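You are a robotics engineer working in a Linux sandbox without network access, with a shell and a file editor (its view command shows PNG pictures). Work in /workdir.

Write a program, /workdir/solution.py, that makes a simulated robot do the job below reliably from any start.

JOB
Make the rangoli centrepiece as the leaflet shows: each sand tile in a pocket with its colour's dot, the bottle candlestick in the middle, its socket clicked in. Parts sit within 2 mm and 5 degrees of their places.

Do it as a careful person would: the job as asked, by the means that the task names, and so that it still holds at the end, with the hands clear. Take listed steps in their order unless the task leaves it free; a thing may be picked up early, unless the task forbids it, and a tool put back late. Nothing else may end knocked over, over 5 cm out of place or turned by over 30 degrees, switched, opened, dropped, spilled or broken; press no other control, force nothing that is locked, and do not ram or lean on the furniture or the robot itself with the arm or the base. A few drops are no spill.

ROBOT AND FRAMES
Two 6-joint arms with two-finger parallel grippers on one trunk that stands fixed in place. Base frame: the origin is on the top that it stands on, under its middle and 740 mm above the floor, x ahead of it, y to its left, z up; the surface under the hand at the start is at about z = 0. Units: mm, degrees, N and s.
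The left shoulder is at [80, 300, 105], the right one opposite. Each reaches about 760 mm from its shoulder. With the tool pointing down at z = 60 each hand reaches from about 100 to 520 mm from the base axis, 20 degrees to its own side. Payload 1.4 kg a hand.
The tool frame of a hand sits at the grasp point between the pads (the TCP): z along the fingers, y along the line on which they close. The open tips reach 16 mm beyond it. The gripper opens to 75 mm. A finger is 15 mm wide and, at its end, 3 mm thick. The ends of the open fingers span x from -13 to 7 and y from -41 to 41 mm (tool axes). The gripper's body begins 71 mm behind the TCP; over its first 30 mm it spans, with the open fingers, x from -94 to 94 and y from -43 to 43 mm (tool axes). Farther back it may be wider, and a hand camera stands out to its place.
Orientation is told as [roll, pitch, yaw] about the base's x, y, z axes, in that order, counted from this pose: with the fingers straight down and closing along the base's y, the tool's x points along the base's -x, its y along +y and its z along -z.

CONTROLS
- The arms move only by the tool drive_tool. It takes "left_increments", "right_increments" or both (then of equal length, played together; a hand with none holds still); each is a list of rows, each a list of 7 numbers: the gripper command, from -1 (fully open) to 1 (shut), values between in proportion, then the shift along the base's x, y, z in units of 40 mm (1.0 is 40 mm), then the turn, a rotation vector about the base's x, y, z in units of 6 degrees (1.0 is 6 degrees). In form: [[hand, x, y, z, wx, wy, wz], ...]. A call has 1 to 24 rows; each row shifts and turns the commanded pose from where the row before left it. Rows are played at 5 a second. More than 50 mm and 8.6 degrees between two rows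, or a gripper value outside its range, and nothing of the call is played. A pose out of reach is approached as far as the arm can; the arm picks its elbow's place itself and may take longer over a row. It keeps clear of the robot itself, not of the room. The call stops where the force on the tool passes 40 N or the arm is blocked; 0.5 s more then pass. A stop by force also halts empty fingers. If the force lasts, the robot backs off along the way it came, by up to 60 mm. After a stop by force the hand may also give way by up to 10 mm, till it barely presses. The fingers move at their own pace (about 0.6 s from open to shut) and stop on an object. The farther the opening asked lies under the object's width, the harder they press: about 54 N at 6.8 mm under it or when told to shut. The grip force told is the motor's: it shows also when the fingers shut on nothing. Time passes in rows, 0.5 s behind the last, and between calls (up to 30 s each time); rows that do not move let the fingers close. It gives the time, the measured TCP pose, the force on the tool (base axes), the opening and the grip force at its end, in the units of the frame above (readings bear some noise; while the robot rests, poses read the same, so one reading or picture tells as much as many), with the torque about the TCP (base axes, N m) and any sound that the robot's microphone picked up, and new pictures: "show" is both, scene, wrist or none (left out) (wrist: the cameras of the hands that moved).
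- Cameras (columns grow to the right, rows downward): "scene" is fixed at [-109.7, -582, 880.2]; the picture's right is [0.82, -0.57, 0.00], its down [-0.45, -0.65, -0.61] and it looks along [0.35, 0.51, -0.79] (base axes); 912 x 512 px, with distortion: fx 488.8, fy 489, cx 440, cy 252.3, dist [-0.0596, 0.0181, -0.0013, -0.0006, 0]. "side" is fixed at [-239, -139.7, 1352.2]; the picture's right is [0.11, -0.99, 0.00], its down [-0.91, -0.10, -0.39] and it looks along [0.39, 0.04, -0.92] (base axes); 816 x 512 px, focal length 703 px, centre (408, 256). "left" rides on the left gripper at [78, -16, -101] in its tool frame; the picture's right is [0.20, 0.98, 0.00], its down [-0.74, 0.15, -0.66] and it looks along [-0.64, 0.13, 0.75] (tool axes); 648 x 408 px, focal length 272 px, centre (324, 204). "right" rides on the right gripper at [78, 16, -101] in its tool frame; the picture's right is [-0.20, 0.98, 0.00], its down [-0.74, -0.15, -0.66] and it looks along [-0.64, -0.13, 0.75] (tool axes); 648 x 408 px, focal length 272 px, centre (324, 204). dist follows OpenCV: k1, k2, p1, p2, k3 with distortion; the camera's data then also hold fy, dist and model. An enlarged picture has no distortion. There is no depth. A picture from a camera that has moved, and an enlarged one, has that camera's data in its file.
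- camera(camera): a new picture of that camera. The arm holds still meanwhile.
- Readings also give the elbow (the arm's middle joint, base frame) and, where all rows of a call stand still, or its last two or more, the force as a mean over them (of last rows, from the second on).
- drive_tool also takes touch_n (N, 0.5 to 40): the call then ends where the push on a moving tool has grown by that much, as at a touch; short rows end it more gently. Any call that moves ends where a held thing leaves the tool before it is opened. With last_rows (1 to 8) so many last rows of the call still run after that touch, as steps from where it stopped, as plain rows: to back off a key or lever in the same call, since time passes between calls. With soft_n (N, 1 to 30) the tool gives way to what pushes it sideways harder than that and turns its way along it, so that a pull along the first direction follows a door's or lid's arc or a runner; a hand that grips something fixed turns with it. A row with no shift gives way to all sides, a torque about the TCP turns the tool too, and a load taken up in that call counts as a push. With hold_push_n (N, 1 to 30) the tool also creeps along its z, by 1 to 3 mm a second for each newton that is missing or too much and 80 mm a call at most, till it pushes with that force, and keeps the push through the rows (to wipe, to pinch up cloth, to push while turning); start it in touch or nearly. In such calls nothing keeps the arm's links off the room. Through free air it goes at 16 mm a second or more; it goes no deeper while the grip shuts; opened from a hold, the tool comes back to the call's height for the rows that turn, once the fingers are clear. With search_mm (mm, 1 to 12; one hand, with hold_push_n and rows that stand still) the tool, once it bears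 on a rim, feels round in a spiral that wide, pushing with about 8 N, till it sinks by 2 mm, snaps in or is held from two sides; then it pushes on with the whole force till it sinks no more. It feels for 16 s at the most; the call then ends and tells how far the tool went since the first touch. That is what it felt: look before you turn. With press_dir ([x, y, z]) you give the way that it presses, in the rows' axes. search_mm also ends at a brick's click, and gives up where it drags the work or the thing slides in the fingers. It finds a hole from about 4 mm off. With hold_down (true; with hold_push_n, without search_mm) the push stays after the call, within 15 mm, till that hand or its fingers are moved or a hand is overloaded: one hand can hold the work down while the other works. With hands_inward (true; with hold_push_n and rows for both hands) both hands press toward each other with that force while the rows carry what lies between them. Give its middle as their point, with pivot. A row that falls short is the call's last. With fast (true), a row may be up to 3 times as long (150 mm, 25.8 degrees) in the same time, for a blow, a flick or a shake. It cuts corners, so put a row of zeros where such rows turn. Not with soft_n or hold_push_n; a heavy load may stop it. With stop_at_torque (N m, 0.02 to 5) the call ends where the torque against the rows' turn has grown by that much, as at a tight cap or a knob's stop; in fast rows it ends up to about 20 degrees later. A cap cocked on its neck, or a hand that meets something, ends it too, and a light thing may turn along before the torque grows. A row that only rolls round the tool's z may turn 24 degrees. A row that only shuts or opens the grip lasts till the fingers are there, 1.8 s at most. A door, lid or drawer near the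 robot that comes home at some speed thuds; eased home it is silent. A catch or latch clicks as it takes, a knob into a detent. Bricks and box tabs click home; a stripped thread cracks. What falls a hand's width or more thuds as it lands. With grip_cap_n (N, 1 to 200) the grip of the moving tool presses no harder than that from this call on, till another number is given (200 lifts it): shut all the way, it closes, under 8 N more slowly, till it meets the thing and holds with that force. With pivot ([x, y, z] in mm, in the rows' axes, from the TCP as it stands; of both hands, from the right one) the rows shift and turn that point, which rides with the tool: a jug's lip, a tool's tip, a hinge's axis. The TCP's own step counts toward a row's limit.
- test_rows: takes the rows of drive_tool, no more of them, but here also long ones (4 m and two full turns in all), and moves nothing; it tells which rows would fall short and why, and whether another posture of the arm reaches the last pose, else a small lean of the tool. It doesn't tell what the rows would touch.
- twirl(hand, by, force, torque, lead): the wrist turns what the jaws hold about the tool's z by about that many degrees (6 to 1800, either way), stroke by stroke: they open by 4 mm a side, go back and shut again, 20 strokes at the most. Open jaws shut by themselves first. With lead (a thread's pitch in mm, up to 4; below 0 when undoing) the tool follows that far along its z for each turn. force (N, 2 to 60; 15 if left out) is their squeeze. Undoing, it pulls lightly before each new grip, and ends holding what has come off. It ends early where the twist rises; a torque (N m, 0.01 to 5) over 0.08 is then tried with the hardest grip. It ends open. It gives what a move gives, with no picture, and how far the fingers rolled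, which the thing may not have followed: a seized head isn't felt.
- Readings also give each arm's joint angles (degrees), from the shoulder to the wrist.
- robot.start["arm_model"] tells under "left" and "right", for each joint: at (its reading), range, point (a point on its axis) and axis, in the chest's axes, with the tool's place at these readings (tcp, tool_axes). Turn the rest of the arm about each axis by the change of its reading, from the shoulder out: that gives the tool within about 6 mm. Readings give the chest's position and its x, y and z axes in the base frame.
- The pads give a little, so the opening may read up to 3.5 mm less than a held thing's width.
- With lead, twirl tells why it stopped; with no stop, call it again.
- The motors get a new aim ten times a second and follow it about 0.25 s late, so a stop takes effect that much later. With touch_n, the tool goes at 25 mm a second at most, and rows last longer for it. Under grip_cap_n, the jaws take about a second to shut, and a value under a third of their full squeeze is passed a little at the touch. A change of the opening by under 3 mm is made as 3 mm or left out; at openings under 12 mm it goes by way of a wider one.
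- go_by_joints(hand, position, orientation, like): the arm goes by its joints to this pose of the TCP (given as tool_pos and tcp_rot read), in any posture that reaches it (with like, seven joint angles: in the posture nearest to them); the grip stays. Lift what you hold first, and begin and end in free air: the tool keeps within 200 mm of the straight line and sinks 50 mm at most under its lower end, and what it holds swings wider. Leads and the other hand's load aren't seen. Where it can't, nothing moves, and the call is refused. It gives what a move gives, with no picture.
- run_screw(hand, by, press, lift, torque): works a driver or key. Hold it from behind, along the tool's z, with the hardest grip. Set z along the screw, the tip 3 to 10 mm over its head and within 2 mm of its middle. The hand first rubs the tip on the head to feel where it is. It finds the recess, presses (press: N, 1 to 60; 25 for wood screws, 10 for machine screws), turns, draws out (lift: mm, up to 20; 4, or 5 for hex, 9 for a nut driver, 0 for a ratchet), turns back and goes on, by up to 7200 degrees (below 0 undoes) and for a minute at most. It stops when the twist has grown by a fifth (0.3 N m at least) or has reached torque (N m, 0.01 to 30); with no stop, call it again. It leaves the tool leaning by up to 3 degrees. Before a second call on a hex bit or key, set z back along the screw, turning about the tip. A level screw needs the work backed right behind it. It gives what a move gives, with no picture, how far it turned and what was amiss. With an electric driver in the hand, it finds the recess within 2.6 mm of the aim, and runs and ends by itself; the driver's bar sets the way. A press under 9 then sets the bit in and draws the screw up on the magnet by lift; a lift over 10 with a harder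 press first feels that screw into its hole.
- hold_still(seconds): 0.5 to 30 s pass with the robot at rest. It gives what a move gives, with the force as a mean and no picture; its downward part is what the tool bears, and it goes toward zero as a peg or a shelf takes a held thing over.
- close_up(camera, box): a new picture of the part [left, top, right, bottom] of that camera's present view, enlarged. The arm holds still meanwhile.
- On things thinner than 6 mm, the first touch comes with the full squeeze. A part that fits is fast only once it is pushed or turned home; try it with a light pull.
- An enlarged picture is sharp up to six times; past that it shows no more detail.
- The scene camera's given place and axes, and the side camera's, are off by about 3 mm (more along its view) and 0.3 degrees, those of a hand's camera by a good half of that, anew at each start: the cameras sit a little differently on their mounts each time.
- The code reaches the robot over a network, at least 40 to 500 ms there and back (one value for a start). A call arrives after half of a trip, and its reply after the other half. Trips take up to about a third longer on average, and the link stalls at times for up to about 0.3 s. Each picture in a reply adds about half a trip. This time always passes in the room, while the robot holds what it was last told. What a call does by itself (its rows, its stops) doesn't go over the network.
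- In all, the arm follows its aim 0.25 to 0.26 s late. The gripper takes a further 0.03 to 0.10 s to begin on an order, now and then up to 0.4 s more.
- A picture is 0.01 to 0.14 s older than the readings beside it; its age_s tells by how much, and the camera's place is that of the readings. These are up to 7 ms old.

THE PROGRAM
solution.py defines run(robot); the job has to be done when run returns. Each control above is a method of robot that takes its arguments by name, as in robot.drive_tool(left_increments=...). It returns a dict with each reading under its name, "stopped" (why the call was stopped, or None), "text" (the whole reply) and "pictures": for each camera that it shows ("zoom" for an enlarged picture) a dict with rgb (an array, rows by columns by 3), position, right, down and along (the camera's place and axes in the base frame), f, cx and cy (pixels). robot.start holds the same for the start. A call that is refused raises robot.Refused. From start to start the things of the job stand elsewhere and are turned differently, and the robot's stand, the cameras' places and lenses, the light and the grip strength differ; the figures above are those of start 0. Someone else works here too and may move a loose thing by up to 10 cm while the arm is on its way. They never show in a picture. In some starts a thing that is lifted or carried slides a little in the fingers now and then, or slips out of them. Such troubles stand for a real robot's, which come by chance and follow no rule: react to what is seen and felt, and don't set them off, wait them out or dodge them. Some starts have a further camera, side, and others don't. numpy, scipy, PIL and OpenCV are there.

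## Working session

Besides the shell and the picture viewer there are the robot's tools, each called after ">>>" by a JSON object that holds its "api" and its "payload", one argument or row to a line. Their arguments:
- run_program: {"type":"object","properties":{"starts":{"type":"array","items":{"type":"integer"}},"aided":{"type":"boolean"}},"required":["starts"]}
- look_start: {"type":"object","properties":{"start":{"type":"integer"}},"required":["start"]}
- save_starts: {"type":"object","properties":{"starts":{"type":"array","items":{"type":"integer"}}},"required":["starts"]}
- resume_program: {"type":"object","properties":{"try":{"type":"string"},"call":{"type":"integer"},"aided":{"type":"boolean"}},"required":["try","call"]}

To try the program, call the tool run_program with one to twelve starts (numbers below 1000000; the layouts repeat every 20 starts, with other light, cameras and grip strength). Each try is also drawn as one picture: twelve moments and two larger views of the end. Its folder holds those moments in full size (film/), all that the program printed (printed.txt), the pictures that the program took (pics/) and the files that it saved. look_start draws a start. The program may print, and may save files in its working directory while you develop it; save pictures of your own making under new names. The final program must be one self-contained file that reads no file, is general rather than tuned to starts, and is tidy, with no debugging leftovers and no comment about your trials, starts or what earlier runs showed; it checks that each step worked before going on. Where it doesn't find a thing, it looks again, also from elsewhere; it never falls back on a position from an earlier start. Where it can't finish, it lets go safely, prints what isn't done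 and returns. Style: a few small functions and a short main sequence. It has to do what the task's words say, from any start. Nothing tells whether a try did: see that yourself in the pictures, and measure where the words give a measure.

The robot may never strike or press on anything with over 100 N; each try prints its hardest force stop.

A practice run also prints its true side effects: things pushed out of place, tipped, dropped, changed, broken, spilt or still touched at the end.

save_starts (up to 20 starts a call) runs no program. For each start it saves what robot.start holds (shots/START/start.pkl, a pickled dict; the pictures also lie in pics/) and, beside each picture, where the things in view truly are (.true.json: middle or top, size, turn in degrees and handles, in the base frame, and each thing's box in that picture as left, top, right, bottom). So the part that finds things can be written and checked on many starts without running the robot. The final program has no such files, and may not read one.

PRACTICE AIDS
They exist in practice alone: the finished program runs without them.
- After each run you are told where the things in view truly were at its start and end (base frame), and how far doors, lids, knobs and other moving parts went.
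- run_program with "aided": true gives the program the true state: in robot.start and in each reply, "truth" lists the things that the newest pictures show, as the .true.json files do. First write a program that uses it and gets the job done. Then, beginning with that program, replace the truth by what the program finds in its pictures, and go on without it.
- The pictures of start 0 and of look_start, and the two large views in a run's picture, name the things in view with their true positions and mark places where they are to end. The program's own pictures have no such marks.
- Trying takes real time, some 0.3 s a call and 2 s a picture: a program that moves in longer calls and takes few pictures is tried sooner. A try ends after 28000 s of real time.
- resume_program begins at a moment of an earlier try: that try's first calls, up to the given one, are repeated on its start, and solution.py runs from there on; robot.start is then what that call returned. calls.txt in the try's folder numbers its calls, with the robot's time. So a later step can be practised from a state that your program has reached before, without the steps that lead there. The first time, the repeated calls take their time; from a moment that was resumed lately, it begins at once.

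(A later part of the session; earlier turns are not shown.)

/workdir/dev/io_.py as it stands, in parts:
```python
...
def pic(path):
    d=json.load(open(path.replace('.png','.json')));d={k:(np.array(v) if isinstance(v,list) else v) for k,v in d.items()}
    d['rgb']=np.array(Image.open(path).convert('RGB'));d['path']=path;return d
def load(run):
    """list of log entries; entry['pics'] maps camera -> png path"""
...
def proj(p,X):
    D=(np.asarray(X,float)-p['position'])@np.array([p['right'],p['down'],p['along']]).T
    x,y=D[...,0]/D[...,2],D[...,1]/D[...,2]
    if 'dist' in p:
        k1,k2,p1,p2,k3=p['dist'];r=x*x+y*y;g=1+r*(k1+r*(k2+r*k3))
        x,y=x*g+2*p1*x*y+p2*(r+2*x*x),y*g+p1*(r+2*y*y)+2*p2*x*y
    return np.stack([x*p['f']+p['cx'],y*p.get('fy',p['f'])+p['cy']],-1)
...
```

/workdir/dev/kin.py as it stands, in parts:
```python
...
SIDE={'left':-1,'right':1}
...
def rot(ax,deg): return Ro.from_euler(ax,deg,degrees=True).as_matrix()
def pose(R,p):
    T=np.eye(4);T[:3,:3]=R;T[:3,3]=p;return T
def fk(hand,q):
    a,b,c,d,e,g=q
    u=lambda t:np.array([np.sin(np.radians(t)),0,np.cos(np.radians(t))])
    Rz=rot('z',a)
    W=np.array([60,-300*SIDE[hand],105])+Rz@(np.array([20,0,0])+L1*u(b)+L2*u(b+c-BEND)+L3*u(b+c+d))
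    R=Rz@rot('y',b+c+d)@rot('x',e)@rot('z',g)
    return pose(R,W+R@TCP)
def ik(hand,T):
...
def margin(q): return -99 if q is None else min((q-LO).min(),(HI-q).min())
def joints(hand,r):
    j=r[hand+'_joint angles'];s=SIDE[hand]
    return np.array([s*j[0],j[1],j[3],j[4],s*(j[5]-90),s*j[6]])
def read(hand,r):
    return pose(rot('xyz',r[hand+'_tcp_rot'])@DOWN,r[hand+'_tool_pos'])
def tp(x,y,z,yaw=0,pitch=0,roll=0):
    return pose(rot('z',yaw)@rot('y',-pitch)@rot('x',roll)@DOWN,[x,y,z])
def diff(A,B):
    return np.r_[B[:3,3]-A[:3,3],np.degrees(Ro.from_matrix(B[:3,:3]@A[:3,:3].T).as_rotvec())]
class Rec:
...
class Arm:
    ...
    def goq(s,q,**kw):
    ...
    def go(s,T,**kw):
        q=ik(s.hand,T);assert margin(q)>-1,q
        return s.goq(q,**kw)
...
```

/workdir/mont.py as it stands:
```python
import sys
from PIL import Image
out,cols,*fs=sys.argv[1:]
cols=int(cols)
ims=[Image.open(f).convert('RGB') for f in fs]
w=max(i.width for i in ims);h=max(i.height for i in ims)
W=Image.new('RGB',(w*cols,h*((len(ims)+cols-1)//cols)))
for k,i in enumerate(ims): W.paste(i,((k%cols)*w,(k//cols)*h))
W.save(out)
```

View /workdir/v/a.png

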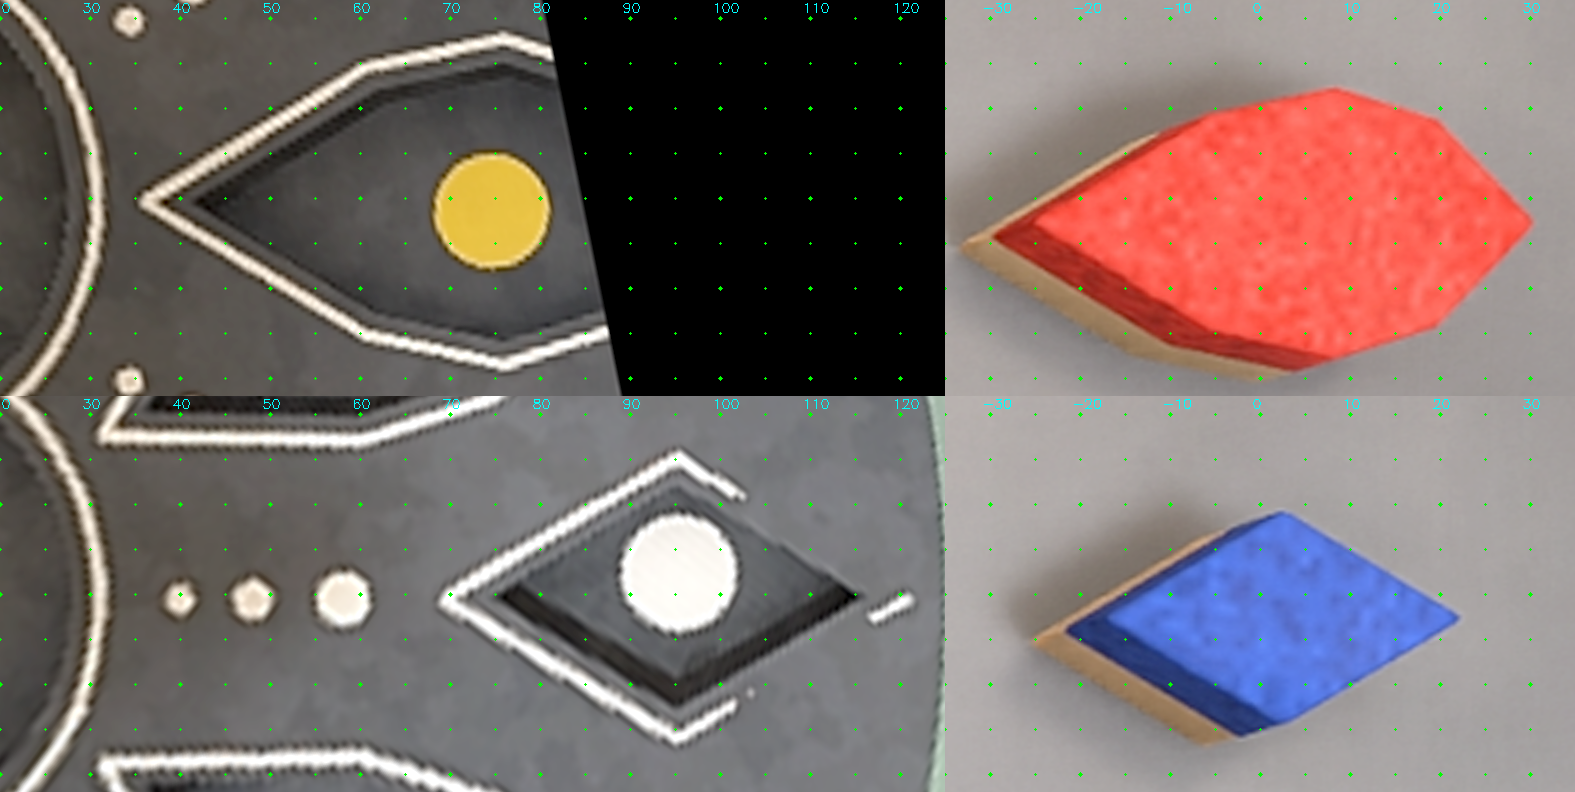

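```bash
cd /workdir; cat > solution.py <<'E'
import sys,os
sys.path.insert(0,'/workdir/dev')
import numpy as np
np.set_printoptions(precision=1,suppress=True,linewidth=200)
from kin import *
from io_ import proj
def run(robot):
    robot=Rec(robot)
    L,R=Arm(robot,'left'),Arm(robot,'right')
    def zoom(cam,p,X,k):
        u,v=proj(p,X);h,w=p['rgb'].shape[:2];w2,h2=w/k/2,h/k/2
        u=np.clip(u,w2,w-w2);v=np.clip(v,h2,h-h2)
        return robot.close_up(camera=cam,box=[u-w2,v-h2,u+w2,v+h2])
    for A in (L,R):
        q=A.q;q[1]=-15;A.goq(q)
    R.goq([40,-45,110,70,0,0])
    sc=robot.camera(camera='scene')['pictures']['scene'];sd=robot.camera(camera='side')['pictures']['side']
    zoom('scene',sc,[344,-362,81],4.5);zoom('scene',sc,[344,-362,130],6)
    for box in [[490,360,570,410],[520,410,600,460]]: robot.close_up(camera='scene',box=box)
    zoom('side',sd,[290,-410,30],3.5)
    L.go(tp(270,-60,60,-60),still=2,show='wrist')
    for b in [[200,0,362,102],[300,0,462,102],[100,20,262,122],[230,60,392,162],[340,70,502,172]]: robot.close_up(camera='left',box=b)
    L.go(tp(280,-20,70,-90),still=2,show='wrist')
    # right camera looks at left fingers
    R.go(tp(250,-240,230,60,25))
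    for yaw,g in [(-90,-1),(-90,1),(-30,1),(-150,1),(-180,1),(-180,-1)]:
        L.grip=g;L.go(tp(270,-10,70,yaw),still=5,show='wrist')
        p=robot.camera(camera='right')['pictures']['right']
        zoom('right',p,L.T[:3,3]+[0,0,20],3)
        zoom('scene',sc,L.T[:3,3]+[0,0,20],6)
    R.goq([-20,-45,110,70,0,0])
    rng=np.random.default_rng(1)
    for A in (L,R):
        n=0
        while n<30:
            T=tp(rng.uniform(120,400),rng.uniform(-200,120),rng.uniform(70,260),rng.uniform(-180,180),rng.uniform(-30,40),rng.uniform(-25,25))
            q=ik(A.hand,T)
            if margin(q)<2: continue
            cp=T[:3,3]+T[:3,:3]@[78,0,-101]
            d=T[:3,:3].T@(np.array([241,-96,20])-cp);ang=np.degrees(np.arctan2(-d[0],d[2]))
            if not(0<ang<45 and abs(d[1])/np.linalg.norm(d)<0.5): continue
            q0=ik(A.hand,A.cmd);ok=True
            for t in np.linspace(0,1,12):
                P=fk(A.hand,q0+(q-q0)*t)
                for o in ([0,0,16],[78,0,-101],[-44,90,-80],[-44,-90,-80],[-44,0,-200]):
                    x=P[:3,3]+P[:3,:3]@o
                    if x[2]<50 or x[0]>470 or np.hypot(x[0],x[1])<130 or (x[2]<215 and np.hypot(x[0]-344,x[1]+362)<110): ok=False
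            if not ok: continue
            A.goq(q,still=2,show='wrist');n+=1
            print(A.hand,q,diff(A.cmd,A.T),A.r['stopped'])
        A.goq([-SIDE[A.hand]*30,-45,110,70,0,0])
E
```

```text
(no output)
```

>>> {"api": "run_program", "payload": {
  "starts": [0]
}}

```text
start 0: the program crashed; ended at 38 s after 34 calls; force stops 0; side effects: none; picture: runs/004_start0/film.png
truly, at the start (base frame, mm): rangoli slate middle [241.0, -96.0, 10.0], turned 93.0 degrees; red petal tile middle [257.0, 219.0, 15.0], turned -8.0 degrees; yellow petal tile middle [336.0, 154.0, 15.0], turned 28.0 degrees; red petal tile middle [441.0, 219.0, 15.0], turned 9.0 degrees; yellow petal tile middle [288.0, 96.0, 15.0], turned -10.0 degrees; red petal tile middle [320.0, 281.0, 15.0], turned -29.0 degrees; yellow petal tile middle [441.0, 103.0, 15.0], turned -8.0 degrees; blue diamond tile middle [362.0, 92.0, 15.0], turned 179.0 degrees; white diamond tile middle [189.0, 199.0, 9.0], turned 113.0 degrees; blue diamond tile middle [441.0, 161.0, 15.0], turned 6.0 degrees; white diamond tile middle [257.0, 161.0, 15.0], turned 3.0 degrees; blue diamond tile middle [179.0, 269.0, 9.0], turned -105.0 degrees; white diamond tile middle [419.0, 271.0, 15.0], turned -8.0 degrees; striped stubby bottle middle [344.0, -362.0, 81.0], turned -106.0 degrees; orange neck ring middle [471.0, -424.0, 6.0], turned -1.0 degrees; drip dish middle [224.0, -480.0, 12.0], turned 138.0 degrees
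truly, at the end (base frame, mm): rangoli slate middle [241.0, -96.0, 10.0], turned 93.0 degrees; red petal tile middle [257.0, 219.0, 15.0], turned -8.0 degrees; yellow petal tile middle [336.0, 154.0, 15.0], turned 28.0 degrees; red petal tile middle [441.0, 219.0, 15.0], turned 9.0 degrees; yellow petal tile middle [288.0, 96.0, 15.0], turned -10.0 degrees; red petal tile middle [320.0, 281.0, 15.0], turned -29.0 degrees; yellow petal tile middle [441.0, 103.0, 15.0], turned -8.0 degrees; blue diamond tile middle [362.0, 92.0, 15.0], turned 179.0 degrees; white diamond tile middle [189.0, 199.0, 9.0], turned 113.0 degrees; blue diamond tile middle [441.0, 161.0, 15.0], turned 6.0 degrees; white diamond tile middle [257.0, 161.0, 15.0], turned 3.0 degrees; blue diamond tile middle [179.0, 269.0, 9.0], turned -105.0 degrees; white diamond tile middle [419.0, 271.0, 15.0], turned -8.0 degrees; striped stubby bottle middle [344.0, -362.0, 81.0], turned -106.0 degrees; orange neck ring middle [471.0, -424.0, 6.0], turned -1.0 degrees; drip dish middle [224.0, -480.0, 12.0], turned 138.0 degrees
Traceback (most recent call last):
  File "solution.py", line 27, in run
    L.grip=g;L.go(tp(270,-10,70,yaw),still=5,show='wrist')
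             ~~~~^^^^^^^^^^^^^^^^^^^^^^^^^^^^^^^^^^^^^^^^^
  File "/workdir/dev/kin.py", line 76, in go
    q=ik(s.hand,T);assert margin(q)>-1,q
                          ^^^^^^^^^^^^
AssertionError: [-61.8  18.4  95.7  65.9   0.  118.2]
```

```bash
cd /workdir; sed -i 's/(-180,1),(-180,-1)/(-172,1),(-172,-1)/' solution.py; ls runs/004_start0/pics/*.png | xargs -n1 basename | tr '\n' ' '; P=($(ls runs/004_start0/pics/*zoom.png)); python3 mont.py v/a.png 2 ${P[@]:0:4};python3 mont.py v/b.png 2 ${P[@]:5:4}
```

```text
000_left.png 000_right.png 000_scene.png 000_side.png 005_scene.png 006_side.png 007_zoom.png 008_zoom.png 009_zoom.png 010_zoom.png 011_zoom.png 012_left.png 014_zoom.png 015_zoom.png 016_zoom.png 017_zoom.png 018_zoom.png 019_left.png 022_left.png 023_right.png 024_zoom.png 025_zoom.png 026_left.png 028_right.png 029_zoom.png 030_zoom.png 031_left.png 032_right.png 034_zoom.png 035_zoom.png 036_left.png 038_right.png 039_zoom.png 040_zoom.png 
```

>>> {"api": "run_program", "payload": {
  "starts": [0]
}}

```text
start 0: the program ran to its end; ended at 254 s after 110 calls; force stops 0; side effects: none; picture: runs/005_start0/film.png
truly, at the start (base frame, mm): rangoli slate middle [241.0, -96.0, 10.0], turned 93.0 degrees; red petal tile middle [257.0, 219.0, 15.0], turned -8.0 degrees; yellow petal tile middle [336.0, 154.0, 15.0], turned 28.0 degrees; red petal tile middle [441.0, 219.0, 15.0], turned 9.0 degrees; yellow petal tile middle [288.0, 96.0, 15.0], turned -10.0 degrees; red petal tile middle [320.0, 281.0, 15.0], turned -29.0 degrees; yellow petal tile middle [441.0, 103.0, 15.0], turned -8.0 degrees; blue diamond tile middle [362.0, 92.0, 15.0], turned 179.0 degrees; white diamond tile middle [189.0, 199.0, 9.0],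 turned 113.0 degrees; blue diamond tile middle [441.0, 161.0, 15.0], turned 6.0 degrees; white diamond tile middle [257.0, 161.0, 15.0], turned 3.0 degrees; blue diamond tile middle [179.0, 269.0, 9.0], turned -105.0 degrees; white diamond tile middle [419.0, 271.0, 15.0], turned -8.0 degrees; striped stubby bottle middle [344.0, -362.0, 81.0], turned -106.0 degrees; orange neck ring middle [471.0, -424.0, 6.0], turned -1.0 degrees; drip dish middle [224.0, -480.0, 12.0], turned 138.0 degrees
truly, at the end (base frame, mm): rangoli slate middle [241.0, -96.0, 10.0], turned 93.0 degrees; red petal tile middle [257.0, 219.0, 15.0], turned -8.0 degrees; yellow petal tile middle [336.0, 154.0, 15.0], turned 28.0 degrees; red petal tile middle [441.0, 219.0, 15.0], turned 9.0 degrees; yellow petal tile middle [288.0, 96.0, 15.0], turned -10.0 degrees; red petal tile middle [320.0, 281.0, 15.0], turned -29.0 degrees; yellow petal tile middle [441.0, 103.0, 15.0], turned -8.0 degrees; blue diamond tile middle [362.0, 92.0, 15.0], turned 179.0 degrees; white diamond tile middle [189.0, 199.0, 9.0], turned 113.0 degrees; blue diamond tile middle [441.0, 161.0, 15.0], turned 6.0 degrees; white diamond tile middle [257.0, 161.0, 15.0], turned 3.0 degrees; blue diamond tile middle [179.0, 269.0, 9.0], turned -105.0 degrees; white diamond tile middle [419.0, 271.0, 15.0], turned -8.0 degrees; striped stubby bottle middle [344.0, -362.0, 81.0], turned -106.0 degrees; orange neck ring middle [471.0, -424.0, 6.0], turned -1.0 degrees; drip dish middle [224.0, -480.0, 12.0], turned 138.0 degrees
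1] None
left [-62.6  -9.1  91.7  76.1   5.3 108.8] [-1.5 -0.9  0.1 -0.1  0.4  0. ] None
right [ 25.7 -39.3 118.5  76.5 -14.9   7.7] [ 1.8  0.3  0.8 -0.1 -0.5  0.1] None
right [ 19.9   3.5  81.8  77.3 -28.9 -61.1] [-2.1  0.   1.2  0.1 -0.2 -0.1] None
right [ 50.7  -4.  116.3  50.5   6.  -30.8] [-1.5  0.9  1.4  0.   0.   0.2] None
right [ 33.8  -5.4 105.2  66.5   1.1  -4. ] [ 0.6  0.1 -0.5 -0.1 -0.1  0.2] None
right [ 26.4  -9.1 114.2  63.2 -25.   -0.1] [ 0.2 -0.4  1.1 -0.1 -0.1  0.1] None
right [ 37.1  10.6  98.7  69.9 -31.4 -50.2] [ 1.4  0.9  0.3 -0.3 -0.1 -0.4] None
right [53.1  7.  95.  64.  26.6 82. ] [-1.  -1.3 -0.2 -0.1  0.2  0.4] None
right [ 49.  -20.5  95.1  77.6   2.   52.6] [-0.1  0.5 -0.2  0.1 -0.1 -0. ] None
right [ 36.1  13.3 102.7  84.1   6.9  37.7] [-0.6  0.6  0.3  0.1 -0.2  0. ] None
right [ 11.3  -5.6 118.7  79.8 -28.8  83.6] [-0.6 -0.3  0.2 -0.  -0.1  0.2] None
right [ 34.8 -31.7 125.5  57.3  -9.8  30.9] [-0.2  0.1  1.   0.1  0.2 -0.2] None
right [46.3  3.3 96.6 71.  15.8  3. ] [ 0.6  0.8  0.1  0.2 -0.  -0. ] None
right [ 59.9  -3.5 101.1  64.7   4.4  18.2] [ 2.6 -0.5 -0.5 -0.5 -0.1  0.2] None
right [  15.3   -1.    92.3   79.3  -25.  -108. ] [ 0.6 -0.1  0.2 -0.3 -0.2 -0.2] None
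right [ 39.4  -7.5 105.8  64.5 -17.  -33.1] [-0.1  0.   1.5 -0.2 -0.   0.2] None
right [45.  16.8 87.2 81.7 22.2 21. ] [ 0.2 -0.4  1.3  0.4 -0.   0.1] None
right [ 33.8 -19.2 101.   73.2  -1.3 -73. ] [-1.   0.1  0.7 -0.   0.   0.1] None
right [ 52.7   8.  102.9  67.4  -4.9 -68.3] [-0.3 -0.9  0.4  0.  -0.   0.1] None
right [ 52.8  13.5  69.6  83.6  -7.2 104.7] [ 0.2  0.6  1.2  0.1 -0.3  0.3] None
right [ 37.3 -21.3 116.9  75.5  -7.3 -24. ] [-1.1  0.1  0.8 -0.2  0.1 -0.1] None
right [ 45.  -18.2 101.2  80.8   2.8 -24.4] [ 0.6  1.4  0.2  0.2 -0.  -0.2] None
right [ 55.2  -4.  119.7  61.7  13.6   1.7] [1.6 0.6 1.6 0.2 0.1 0.2] None
right [ 52.   26.2  72.8  78.    4.1 -94.7] [ 1.3  0.4  1.6  0.2 -0.1 -0.2] None
right [ 36.1 -30.6 131.4  64.7  -1.2  96.5] [-0.4 -0.   0.8 -0.2  0.   0.5] None
right [ 30.9 -27.7 118.2  83.  -23.3 106.7] [-0.2 -0.1  1.2 -0.2 -0.1  0.1] None
right [ 44.4 -24.7 114.3  79.4  12.   96.5] [-1.2 -0.1  0.9 -0.   0.  -0.1] None
right [ 55.9 -17.6 115.5  75.5   4.4  35.2] [ 0.8 -0.8  1.3  0.  -0.1 -0.2] None
right [ 35.3 -11.6 111.7  70.5 -20.8  27.3] [ 0.8 -0.2 -0.  -0.2 -0.1 -0.2] None
right [ 41.5 -17.1 117.5  77.5  -1.5 106. ] [ 0.3 -0.3  0.8  0.2  0.   0.1] None
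right [ 60.8  13.4  95.6  65.8   0.7 -70.3] [ 0.1 -0.7  1.   0.1  0.  -0.1] None
```

View /workdir/v/a.png

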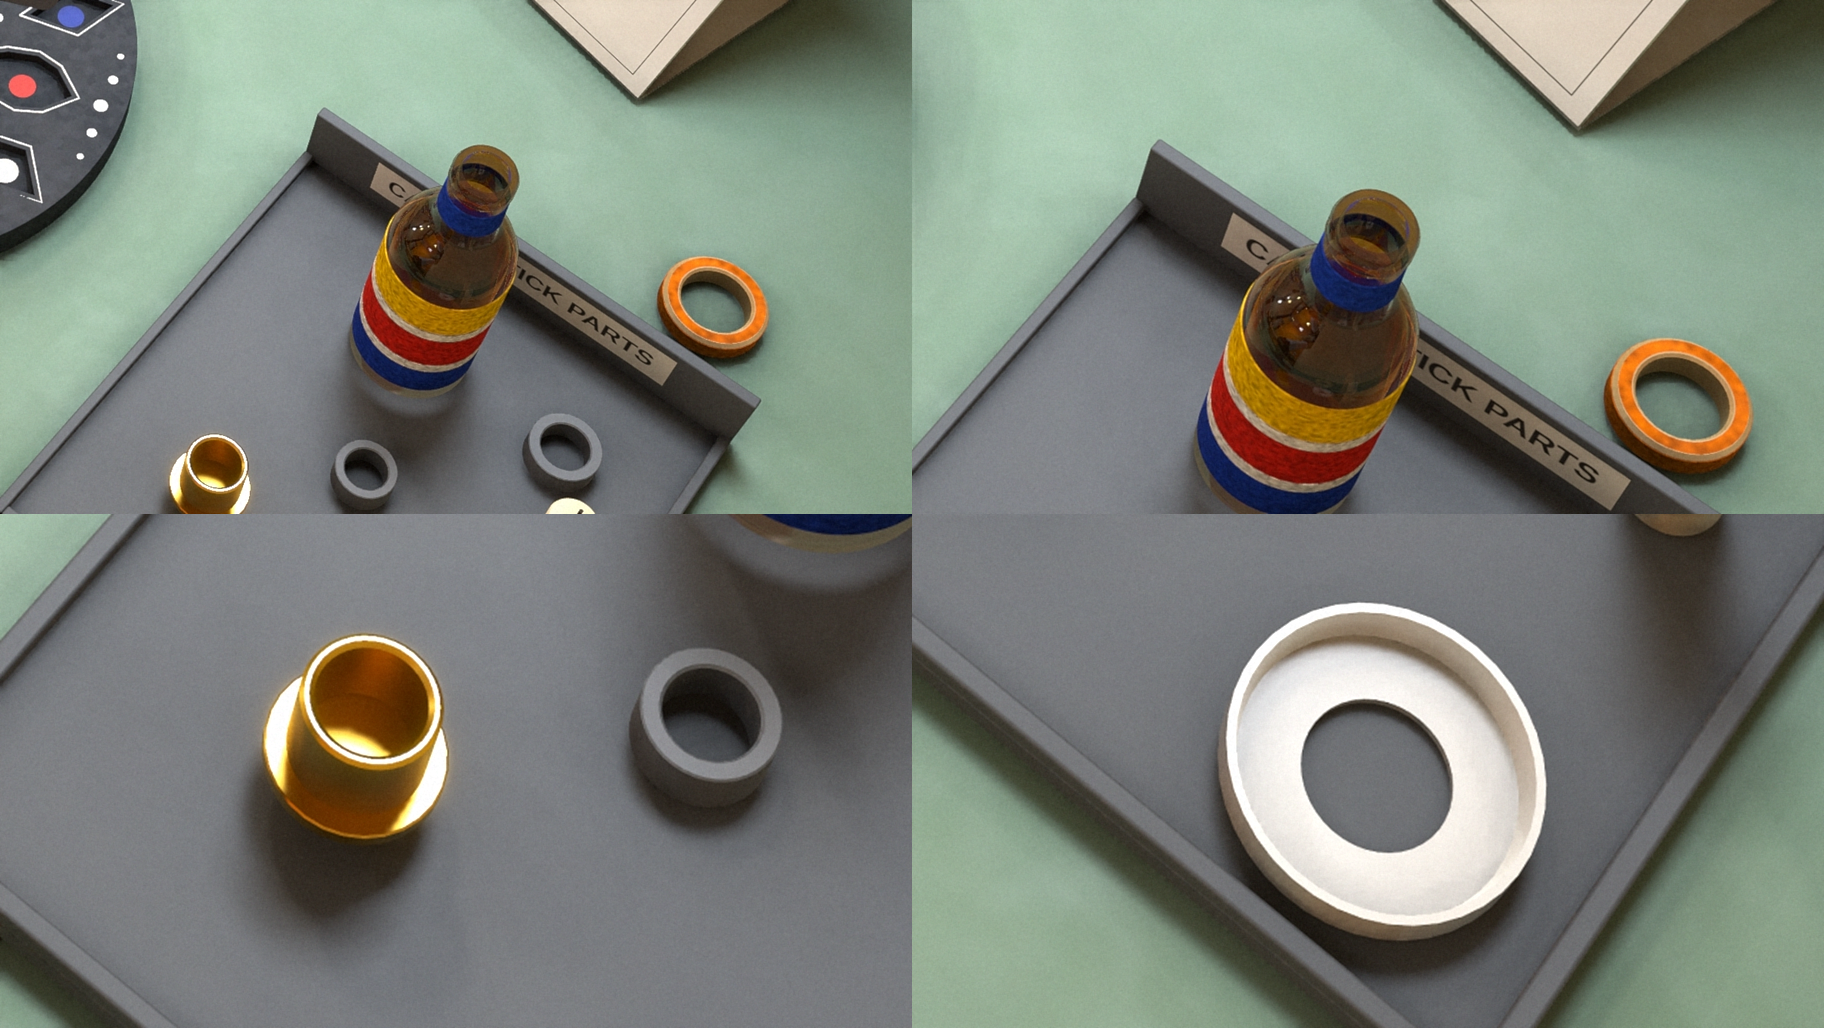

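View /workdir/v/b.png

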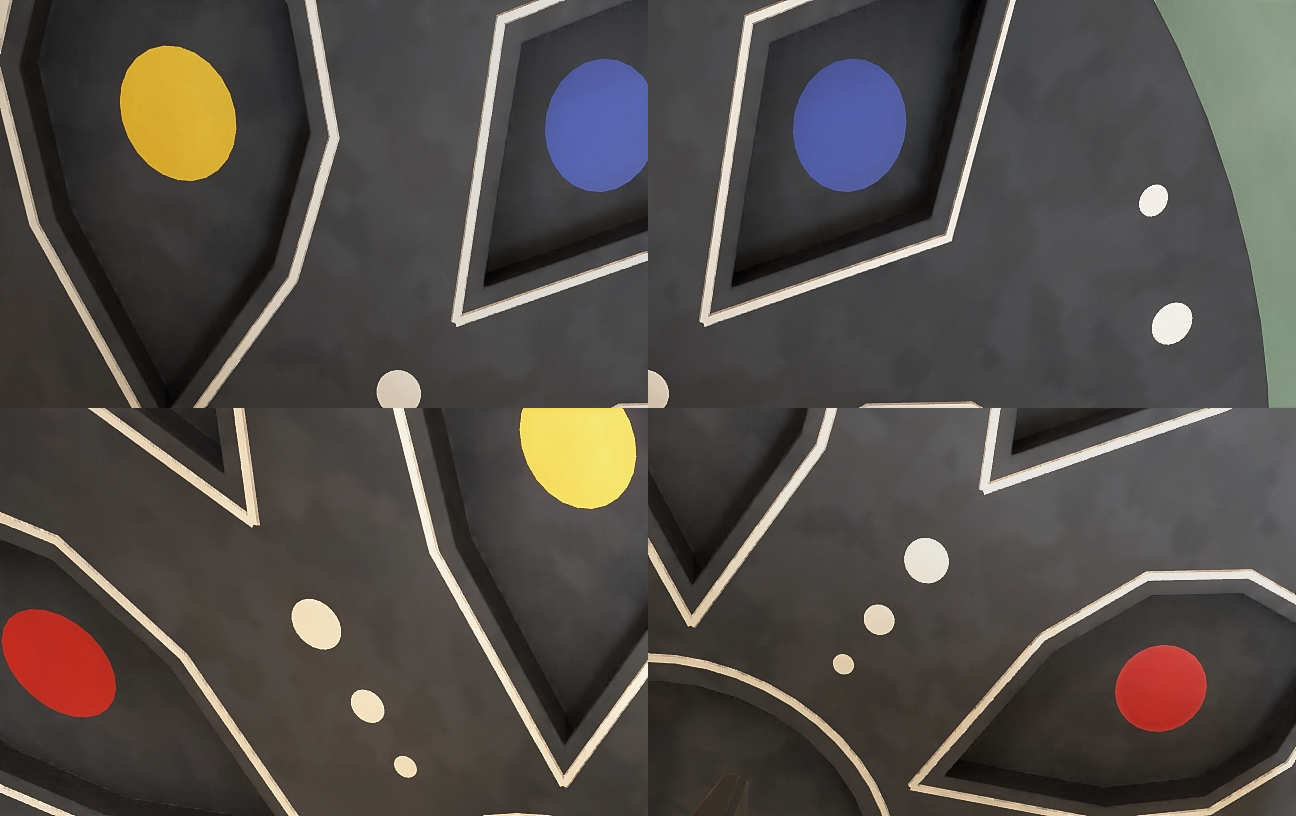

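```bash
cd /workdir; cat > dev/vis.py <<'E'
import numpy as np, cv2
from scipy.optimize import least_squares
from scipy.spatial import cKDTree
from scipy.spatial.transform import Rotation as Ro
from kin import *
def polar(r,deg,z=0): return [r*np.cos(np.radians(deg)),r*np.sin(np.radians(deg)),z]
DOTS=np.array([polar(r,a+60*k,z)+[s] for k in range(6) for r,a,z,s in
  [(40,30,0,1.5),(48,30,0,2.1),(58,30,0,2.9),(113,0,0,3.4),(115,8,0,2.5),(115,-8,0,2.5),(117,15,0,1.7),(117,-15,0,1.7),(74,0,-6.1,6.5),(95,30,-6.1,6.5)]])
def campose(p): return pose(np.array([p['right'],p['down'],p['along']]).T,p['position'])
def ortho(T):
    T=T.copy();T[:3,:3]=Ro.from_matrix(T[:3,:3]).as_matrix();return T
def apply(T,X): return X@T[:3,:3].T+T[:3,3]
def twist(x): return pose(Ro.from_rotvec(np.radians(x[3:])).as_matrix(),x[:3])
def pix(p,Xc): return Xc[...,:2]/Xc[...,2:]*p['f']+[p['cx']-.5,p['cy']-.5]
def blobs(p):
    g=p['rgb'].max(2).astype(np.float32)
    g=g-cv2.morphologyEx(g,cv2.MORPH_OPEN,np.ones((45,45),np.uint8))
    n,lab,st,ce=cv2.connectedComponentsWithStats((g>55).astype(np.uint8))
    out=[]
    for i in range(1,n):
        x,y,w,h,a=st[i]
        if a>5 and a>0.5*w*h and w<45 and h<45 and x>1 and y>1 and x+w<g.shape[1]-1 and y+h<g.shape[0]-1:
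            sl=np.s_[y-1:y+h+1,x-1:x+w+1];m=cv2.dilate((lab[sl]==i).astype(np.uint8),np.ones((3,3),np.uint8))
            v=g[sl];top=np.percentile(v[lab[sl]==i],70);wt=np.clip((v/top-0.25)/0.6,0,1)*m
            M=cv2.moments(wt.astype(np.float32));det=(M['mu20']*M['mu02']-M['mu11']**2)/M['m00']**2
            if M['m00']>0.85*4*np.pi*np.sqrt(max(det,0)): out.append([x-1+M['m10']/M['m00'],y-1+M['m01']/M['m00'],np.sqrt(M['m00']/np.pi)])
    return np.array(out).reshape(-1,3)
def fit_slate(p,S0,tries=40):
    """S0: guess of slate in camera frame"""
    B=blobs(p)
    if len(B)<6: return None
    t=cKDTree(B[:,:2]);best=None;rng=np.random.default_rng(0)
    C=np.linalg.inv(S0);d=np.c_[(B[:,:2]-[p['cx'],p['cy']])/p['f'],np.ones(len(B))]@C[:3,:3].T
    G=C[:3,3]+d*(-C[2,3]/d[:,2])[:,None];G=G[np.hypot(G[:,0],G[:,1])<170]
    tg=cKDTree(DOTS[:,:2]);H=[]
    for a in np.arange(-9,9.1,1.5):
        Gr=G[:,:2]@rot('z',a)[:2,:2].T;D=(DOTS[None,:,:2]-Gr[:,None]).reshape(-1,2);D=D[np.hypot(*D.T)<40]
        if not len(D): continue
        n=cKDTree(D).query_ball_point(D,3.5,return_length=True)
        H.append((n.max(),a,D[n.argmax()]))
    H.sort(key=lambda h:-h[0])
    for _,a,d in H[:5]:
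        S=S0@np.linalg.inv(pose(rot('z',a),[*d,0]))
        for th in(5,4,3,2,1,0.6):
            Xc=apply(S,DOTS[:,:3]);dd,j=t.query(pix(p,Xc));sc=p['f']/np.abs(Xc[:,2]);ok=(dd<max(th,0)*sc+0.4)&(Xc[:,2]>20)&(np.abs(np.log(B[j,2]/(DOTS[:,3]*sc)))<0.55)
            if ok.sum()<6: break
            s=least_squares(lambda x:np.r_[(pix(p,apply(S@twist(x),DOTS[ok,:3]))-B[j[ok],:2]).ravel(),x*0.02],np.zeros(6),loss='soft_l1',f_scale=0.3*max(1,th))
            S=S@twist(s.x)
        else:
            if best is None or ok.sum()>best[1]: best=(S,ok.sum(),np.std(s.fun[:-6]),s.jac.T@s.jac)
    return best
E
cat > dev/c1.py <<'E'
from io_ import *
from vis import *
import pickle,sys
np.set_printoptions(precision=2,suppress=True,linewidth=200)
SL=pose(rot('z',3.2),[241,-96,20])
out=[]
for e in load('005'):
    for h in('left','right'):
        if h in e['pics'] and e['n']>0:
            p=pic(e['pics'][h]);C=ortho(campose(p))
            b=fit_slate(p,np.linalg.inv(C)@SL)
            if b is None: print(e['n'],h,'none');continue
            Ct=SL@np.linalg.inv(b[0])
            if h+'_tool_pos' not in e['r']: T=None;q=None
            else: T=read(h,e['r']);q=joints(h,e['r'])
            out.append(dict(n=e['n'],h=h,C=C,Ct=Ct,T=T,q=q,k=b[1],H=b[3],path=p['path'],kw=e['kw']))
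            if T is not None: print(e['n'],h[0],b[1],round(b[2],2),q.round(),diff(T,Ct@np.linalg.inv(C)@T).round(1))
pickle.dump(out,open('cal005.pkl','wb'))
for h in('left','right'):
    print(np.mean([np.linalg.inv(o['T'])@o['C'] for o in out if o['h']==h and o['T'] is not None],0).round(4).tolist())
E
cd dev; time python3 c1.py
```

```text
11 l 39 0.13 [-60.  46.  55.  79.   0.   0.] [-2.  10.  -3.7  1.9  1.2  3. ]
17 l 36 0.13 [-59.  36.  70.  75.  -0.  31.] [-2.  11.6 -3.5  1.8  1.3  3. ]
19 l 28 0.12 [-59.  33.  75.  73.  -0.  31.] [-0.3 12.8 -3.3  1.8  1.3  3.2]
23 l 36 0.07 [-59.  32.  75.  72.  -0.  31.] [-0.4 12.6 -3.1  1.8  1.3  3.2]
27 l 40 0.17 [-53.  33.  75.  72.  -0. -23.] [-2.5  6.  -2.6  1.6  1.2  2.9]
31 l 27 0.1 [-62.  24.  89.  68.  -0.  87.] [ 3.8 15.6 -4.3  2.   1.3  3.3]
35 l 37 0.08 [-62.  20.  94.  66.  -0. 109.] [ 4.6 14.2 -4.8  2.   1.3  3. ]
39 l 41 0.15 [-62.  20.  94.  66.  -0. 110.] [ 4.7 14.2 -4.6  2.   1.3  3. ]
44 l 31 0.14 [-41.  42.  61.  77.  23. -39.] [ 0.4  3.5 -0.1  2.   2.2  2.8]
45 l 8 0.17 [-53. -12.  94.  83.   5.  -3.] [-12.    5.   12.1   3.6  -0.4   2.6]
46 l 37 0.13 [-52.  17.  63.  81.  -6.  30.] [-5.4  8.9 -6.4  0.8  2.1  2.4]
47 l 31 0.09 [-43.  30.  70.  73.  35.  97.] [ 0.7 12.7 -6.4  2.3  3.   2.3]
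48 l 22 0.08 [-40.   4.  73.  83.  24.  74.] [-3.5 10.6 -6.4  1.4  3.2  2.3]
49 l 26 0.11 [-63.  11. 101.  46.  29.  79.] [  3.4  15.7 -10.1   3.1   2.5   2.3]
50 l 30 0.06 [-55.  12.  79.  78.  15.  97.] [ 1.  13.3 -6.5  2.1  2.3  2.7]
51 left none
52 l 18 0.08 [-43.   4. 113.  44.  37.  79.] [ 0.9 14.1 -7.4  2.1  3.3  2.3]
53 l 27 0.19 [-44.   2. 101.  70.   6. -31.] [-2.8  4.7 -1.4  1.2  1.9  3. ]
54 l 26 0.12 [-59.  -3. 122.  24.   3.  14.] [ -1.5  12.3 -10.2   1.4   2.7   2.1]
55 l 10 0.1 [-43. -28. 135.  32.  17.  42.] [ -3.4  10.4 -10.    0.6   3.2   1.8]
56 l 30 0.12 [-54.  16.  99.  33.   6.  -7.] [-2.6 10.3 -8.   1.3  2.7  2.3]
57 l 12 0.08 [-40.  -1. 118.  52.  26.  32.] [-3.8 10.2 -1.6  1.6  2.8  2.5]
58 l 16 0.06 [-40.   3. 102.  74.  38.  58.] [-1.7 10.9 -1.3  2.2  2.8  2.5]
59 l 30 0.08 [-60.  11. 100.  48.  19.  90.] [ 3.8 15.8 -9.2  2.4  2.5  2.6]
60 l 40 0.14 [-64.  48.  45.  81.  15.  89.] [ 4.8 16.3 -8.1  2.8  1.8  2.9]
61 l 45 0.07 [-75.   4.  94.  76. -11. 107.] [ 5.7 14.3 -5.7  1.9  1.1  3.1]
63 l 38 0.07 [-42.  32.  86.  56.  31. -55.] [ 1.3  4.1 -0.4  2.3  2.7  2.5]
64 l 42 0.1 [ -58.   20.  103.   32.   11. -100.] [ 3.7  6.5 -7.   2.1  2.5  2.4]
65 l 24 0.07 [-58.   5.  86.  82.   2.   3.] [-3.6  9.2 -2.7  1.7  1.6  3. ]
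66 l 21 0.08 [-48. -15. 129.  43.  12. -48.] [-2.3  5.5 -3.2  1.3  2.4  2.3]
67 l 18 0.06 [-36.  -9. 106.  59.  24.  22.] [-5.1  8.2 -4.2  0.9  3.2  2.3]
68 left none
69 l 40 0.1 [-67.  37.  60.  77.  20.  34.] [ 2.2 14.7 -5.1  3.1  1.6  3. ]
70 l 41 0.19 [-83.  52.  46.  82. -27.  56.] [ 4.5 15.4 -8.7  1.4  0.7  2.8]
71 l 37 0.06 [-75.  39.  48.  72.  -8.  91.] [  3.8  14.4 -12.    2.1   1.8   2.4]
73 l 41 0.07 [-64.  29.  67.  78.  -5. -89.] [ 1.   4.8 -6.5  2.   1.2  2.8]
74 left none
75 l 20 0.09 [-63.  -9.  91.  76.   6. 108.] [ 2.6 13.1 -8.5  1.9  2.3  2.5]
78 r 14 0.08 [ 26. -39. 118.  76. -15.   8.] [-1.8 -0.2  0.9  0.6  0.3  0.2]
79 right none
80 r 25 0.14 [ 51.  -4. 116.  51.   6. -31.] [-1.7 -0.6 -0.2  0.3  0.8  0.3]
81 r 26 0.06 [ 34.  -5. 105.  66.   1.  -4.] [-1.5  0.   0.7  0.7  0.8  0.1]
82 r 28 0.07 [ 26.  -9. 114.  64. -25.  -0.] [-0.8 -0.4  1.9  0.6  0.4  0.2]
83 r 26 0.09 [ 37.  11.  98.  70. -31. -50.] [ 1.4 -1.3  1.6  0.5  0.4 -0.4]
84 r 18 0.07 [53.  7. 95. 64. 26. 82.] [-2.1 -1.3 -1.1  0.2  1.2  0.1]
85 r 16 0.09 [ 49. -21.  95.  77.   2.  53.] [-3.6 -1.  -0.3  0.2  0.7  0.6]
86 r 32 0.15 [ 36.  13. 103.  84.   7.  38.] [ 0.4  2.4  0.6  1.   0.4 -0.7]
87 r 37 0.18 [ 11.  -6. 119.  80. -29.  84.] [ 1.7  0.6  3.2  1.2 -0.2 -0.3]
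88 r 16 0.04 [ 35. -32. 125.  58. -10.  31.] [-1.7 -1.3  0.8  0.4  0.6  0.2]
89 r 23 0.09 [46.  3. 96. 71. 16.  3.] [-1.2 -0.6 -0.   0.4  1.  -0.1]
90 r 23 0.06 [ 60.  -3. 101.  65.   5.  18.] [-1.6 -1.5 -0.1 -0.1  0.9  0.2]
91 r 22 0.06 [  16.   -1.   92.   79.  -25. -108.] [-0.8 -0.   2.4  0.9  0.1 -0.1]
92 r 17 0.05 [ 40.  -7. 105.  65. -17. -33.] [-1.1 -1.   1.   0.4  0.5  0.1]
93 r 26 0.07 [45. 16. 87. 82. 22. 21.] [-0.5  0.7 -0.2  0.7  0.9 -0.5]
94 r 19 0.07 [ 34. -19. 101.  74.  -1. -73.] [-2.7  1.2  0.2  0.6  0.5  0.5]
95 r 33 0.12 [ 53.   8. 103.  67.  -5. -68.] [-0.1 -1.   0.4  0.3  0.7 -0.3]
96 r 22 0.11 [ 53.  14.  69.  84.  -7. 104.] [-0.8 -1.7  0.4  0.2  0.8  0.1]
97 r 17 0.06 [ 38. -21. 117.  76.  -7. -24.] [-1.7  0.6  0.9  0.6  0.6  0.2]
98 r 19 0.07 [ 45. -18. 101.  81.   3. -24.] [-2.3 -0.3  0.2  0.5  0.8  0.1]
99 r 29 0.07 [ 55.  -4. 119.  62.  13.   1.] [-1.1 -0.8  0.3  0.3  1.  -0.3]
100 r 29 0.08 [ 52.  26.  72.  78.   4. -95.] [-1.5  0.3 -0.9  0.4  0.9  0. ]
102 r 29 0.07 [ 36. -30. 131.  65.  -1.  96.] [-2.6  0.1  1.   0.7  0.7  0.3]
103 r 29 0.07 [ 31. -28. 118.  83. -23. 107.] [-1.8 -0.2  1.8  0.8  0.4  0. ]
104 r 22 0.06 [ 45. -25. 114.  80.  12.  97.] [-2.9  0.3  0.5  0.7  0.9  0.1]
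105 r 20 0.14 [ 56. -18. 115.  76.   4.  35.] [-1.6 -0.6  0.6  0.2  0.8 -0.1]
106 r 33 0.06 [ 35. -12. 112.  70. -21.  28.] [-1.  -0.7  1.8  0.5  0.5  0.1]
107 r 30 0.08 [ 41. -17. 117.  78.  -2. 106.] [-1.3 -0.1  1.4  0.7  0.7 -0.2]
109 r 29 0.08 [ 61.  13.  96.  66.   1. -70.] [-0.1 -1.7 -0.7  0.1  0.9 -0.2]
[[0.2018, -0.7386, -0.6433, 77.4976], [0.9794, 0.152, 0.1327, -16.2664], [-0.0003, -0.6568, 0.754, -101.9489], [0.0, 0.0, 0.0, 1.0]]
[[-0.2034, -0.7381, -0.6433, 78.0692], [0.9791, -0.153, -0.1341, 16.0276], [0.0005, -0.6571, 0.7538, -100.743], [0.0, 0.0, 0.0, 1.0]]
real	0m7.527s
user	0m7.270s
sys	0m0.248s
```

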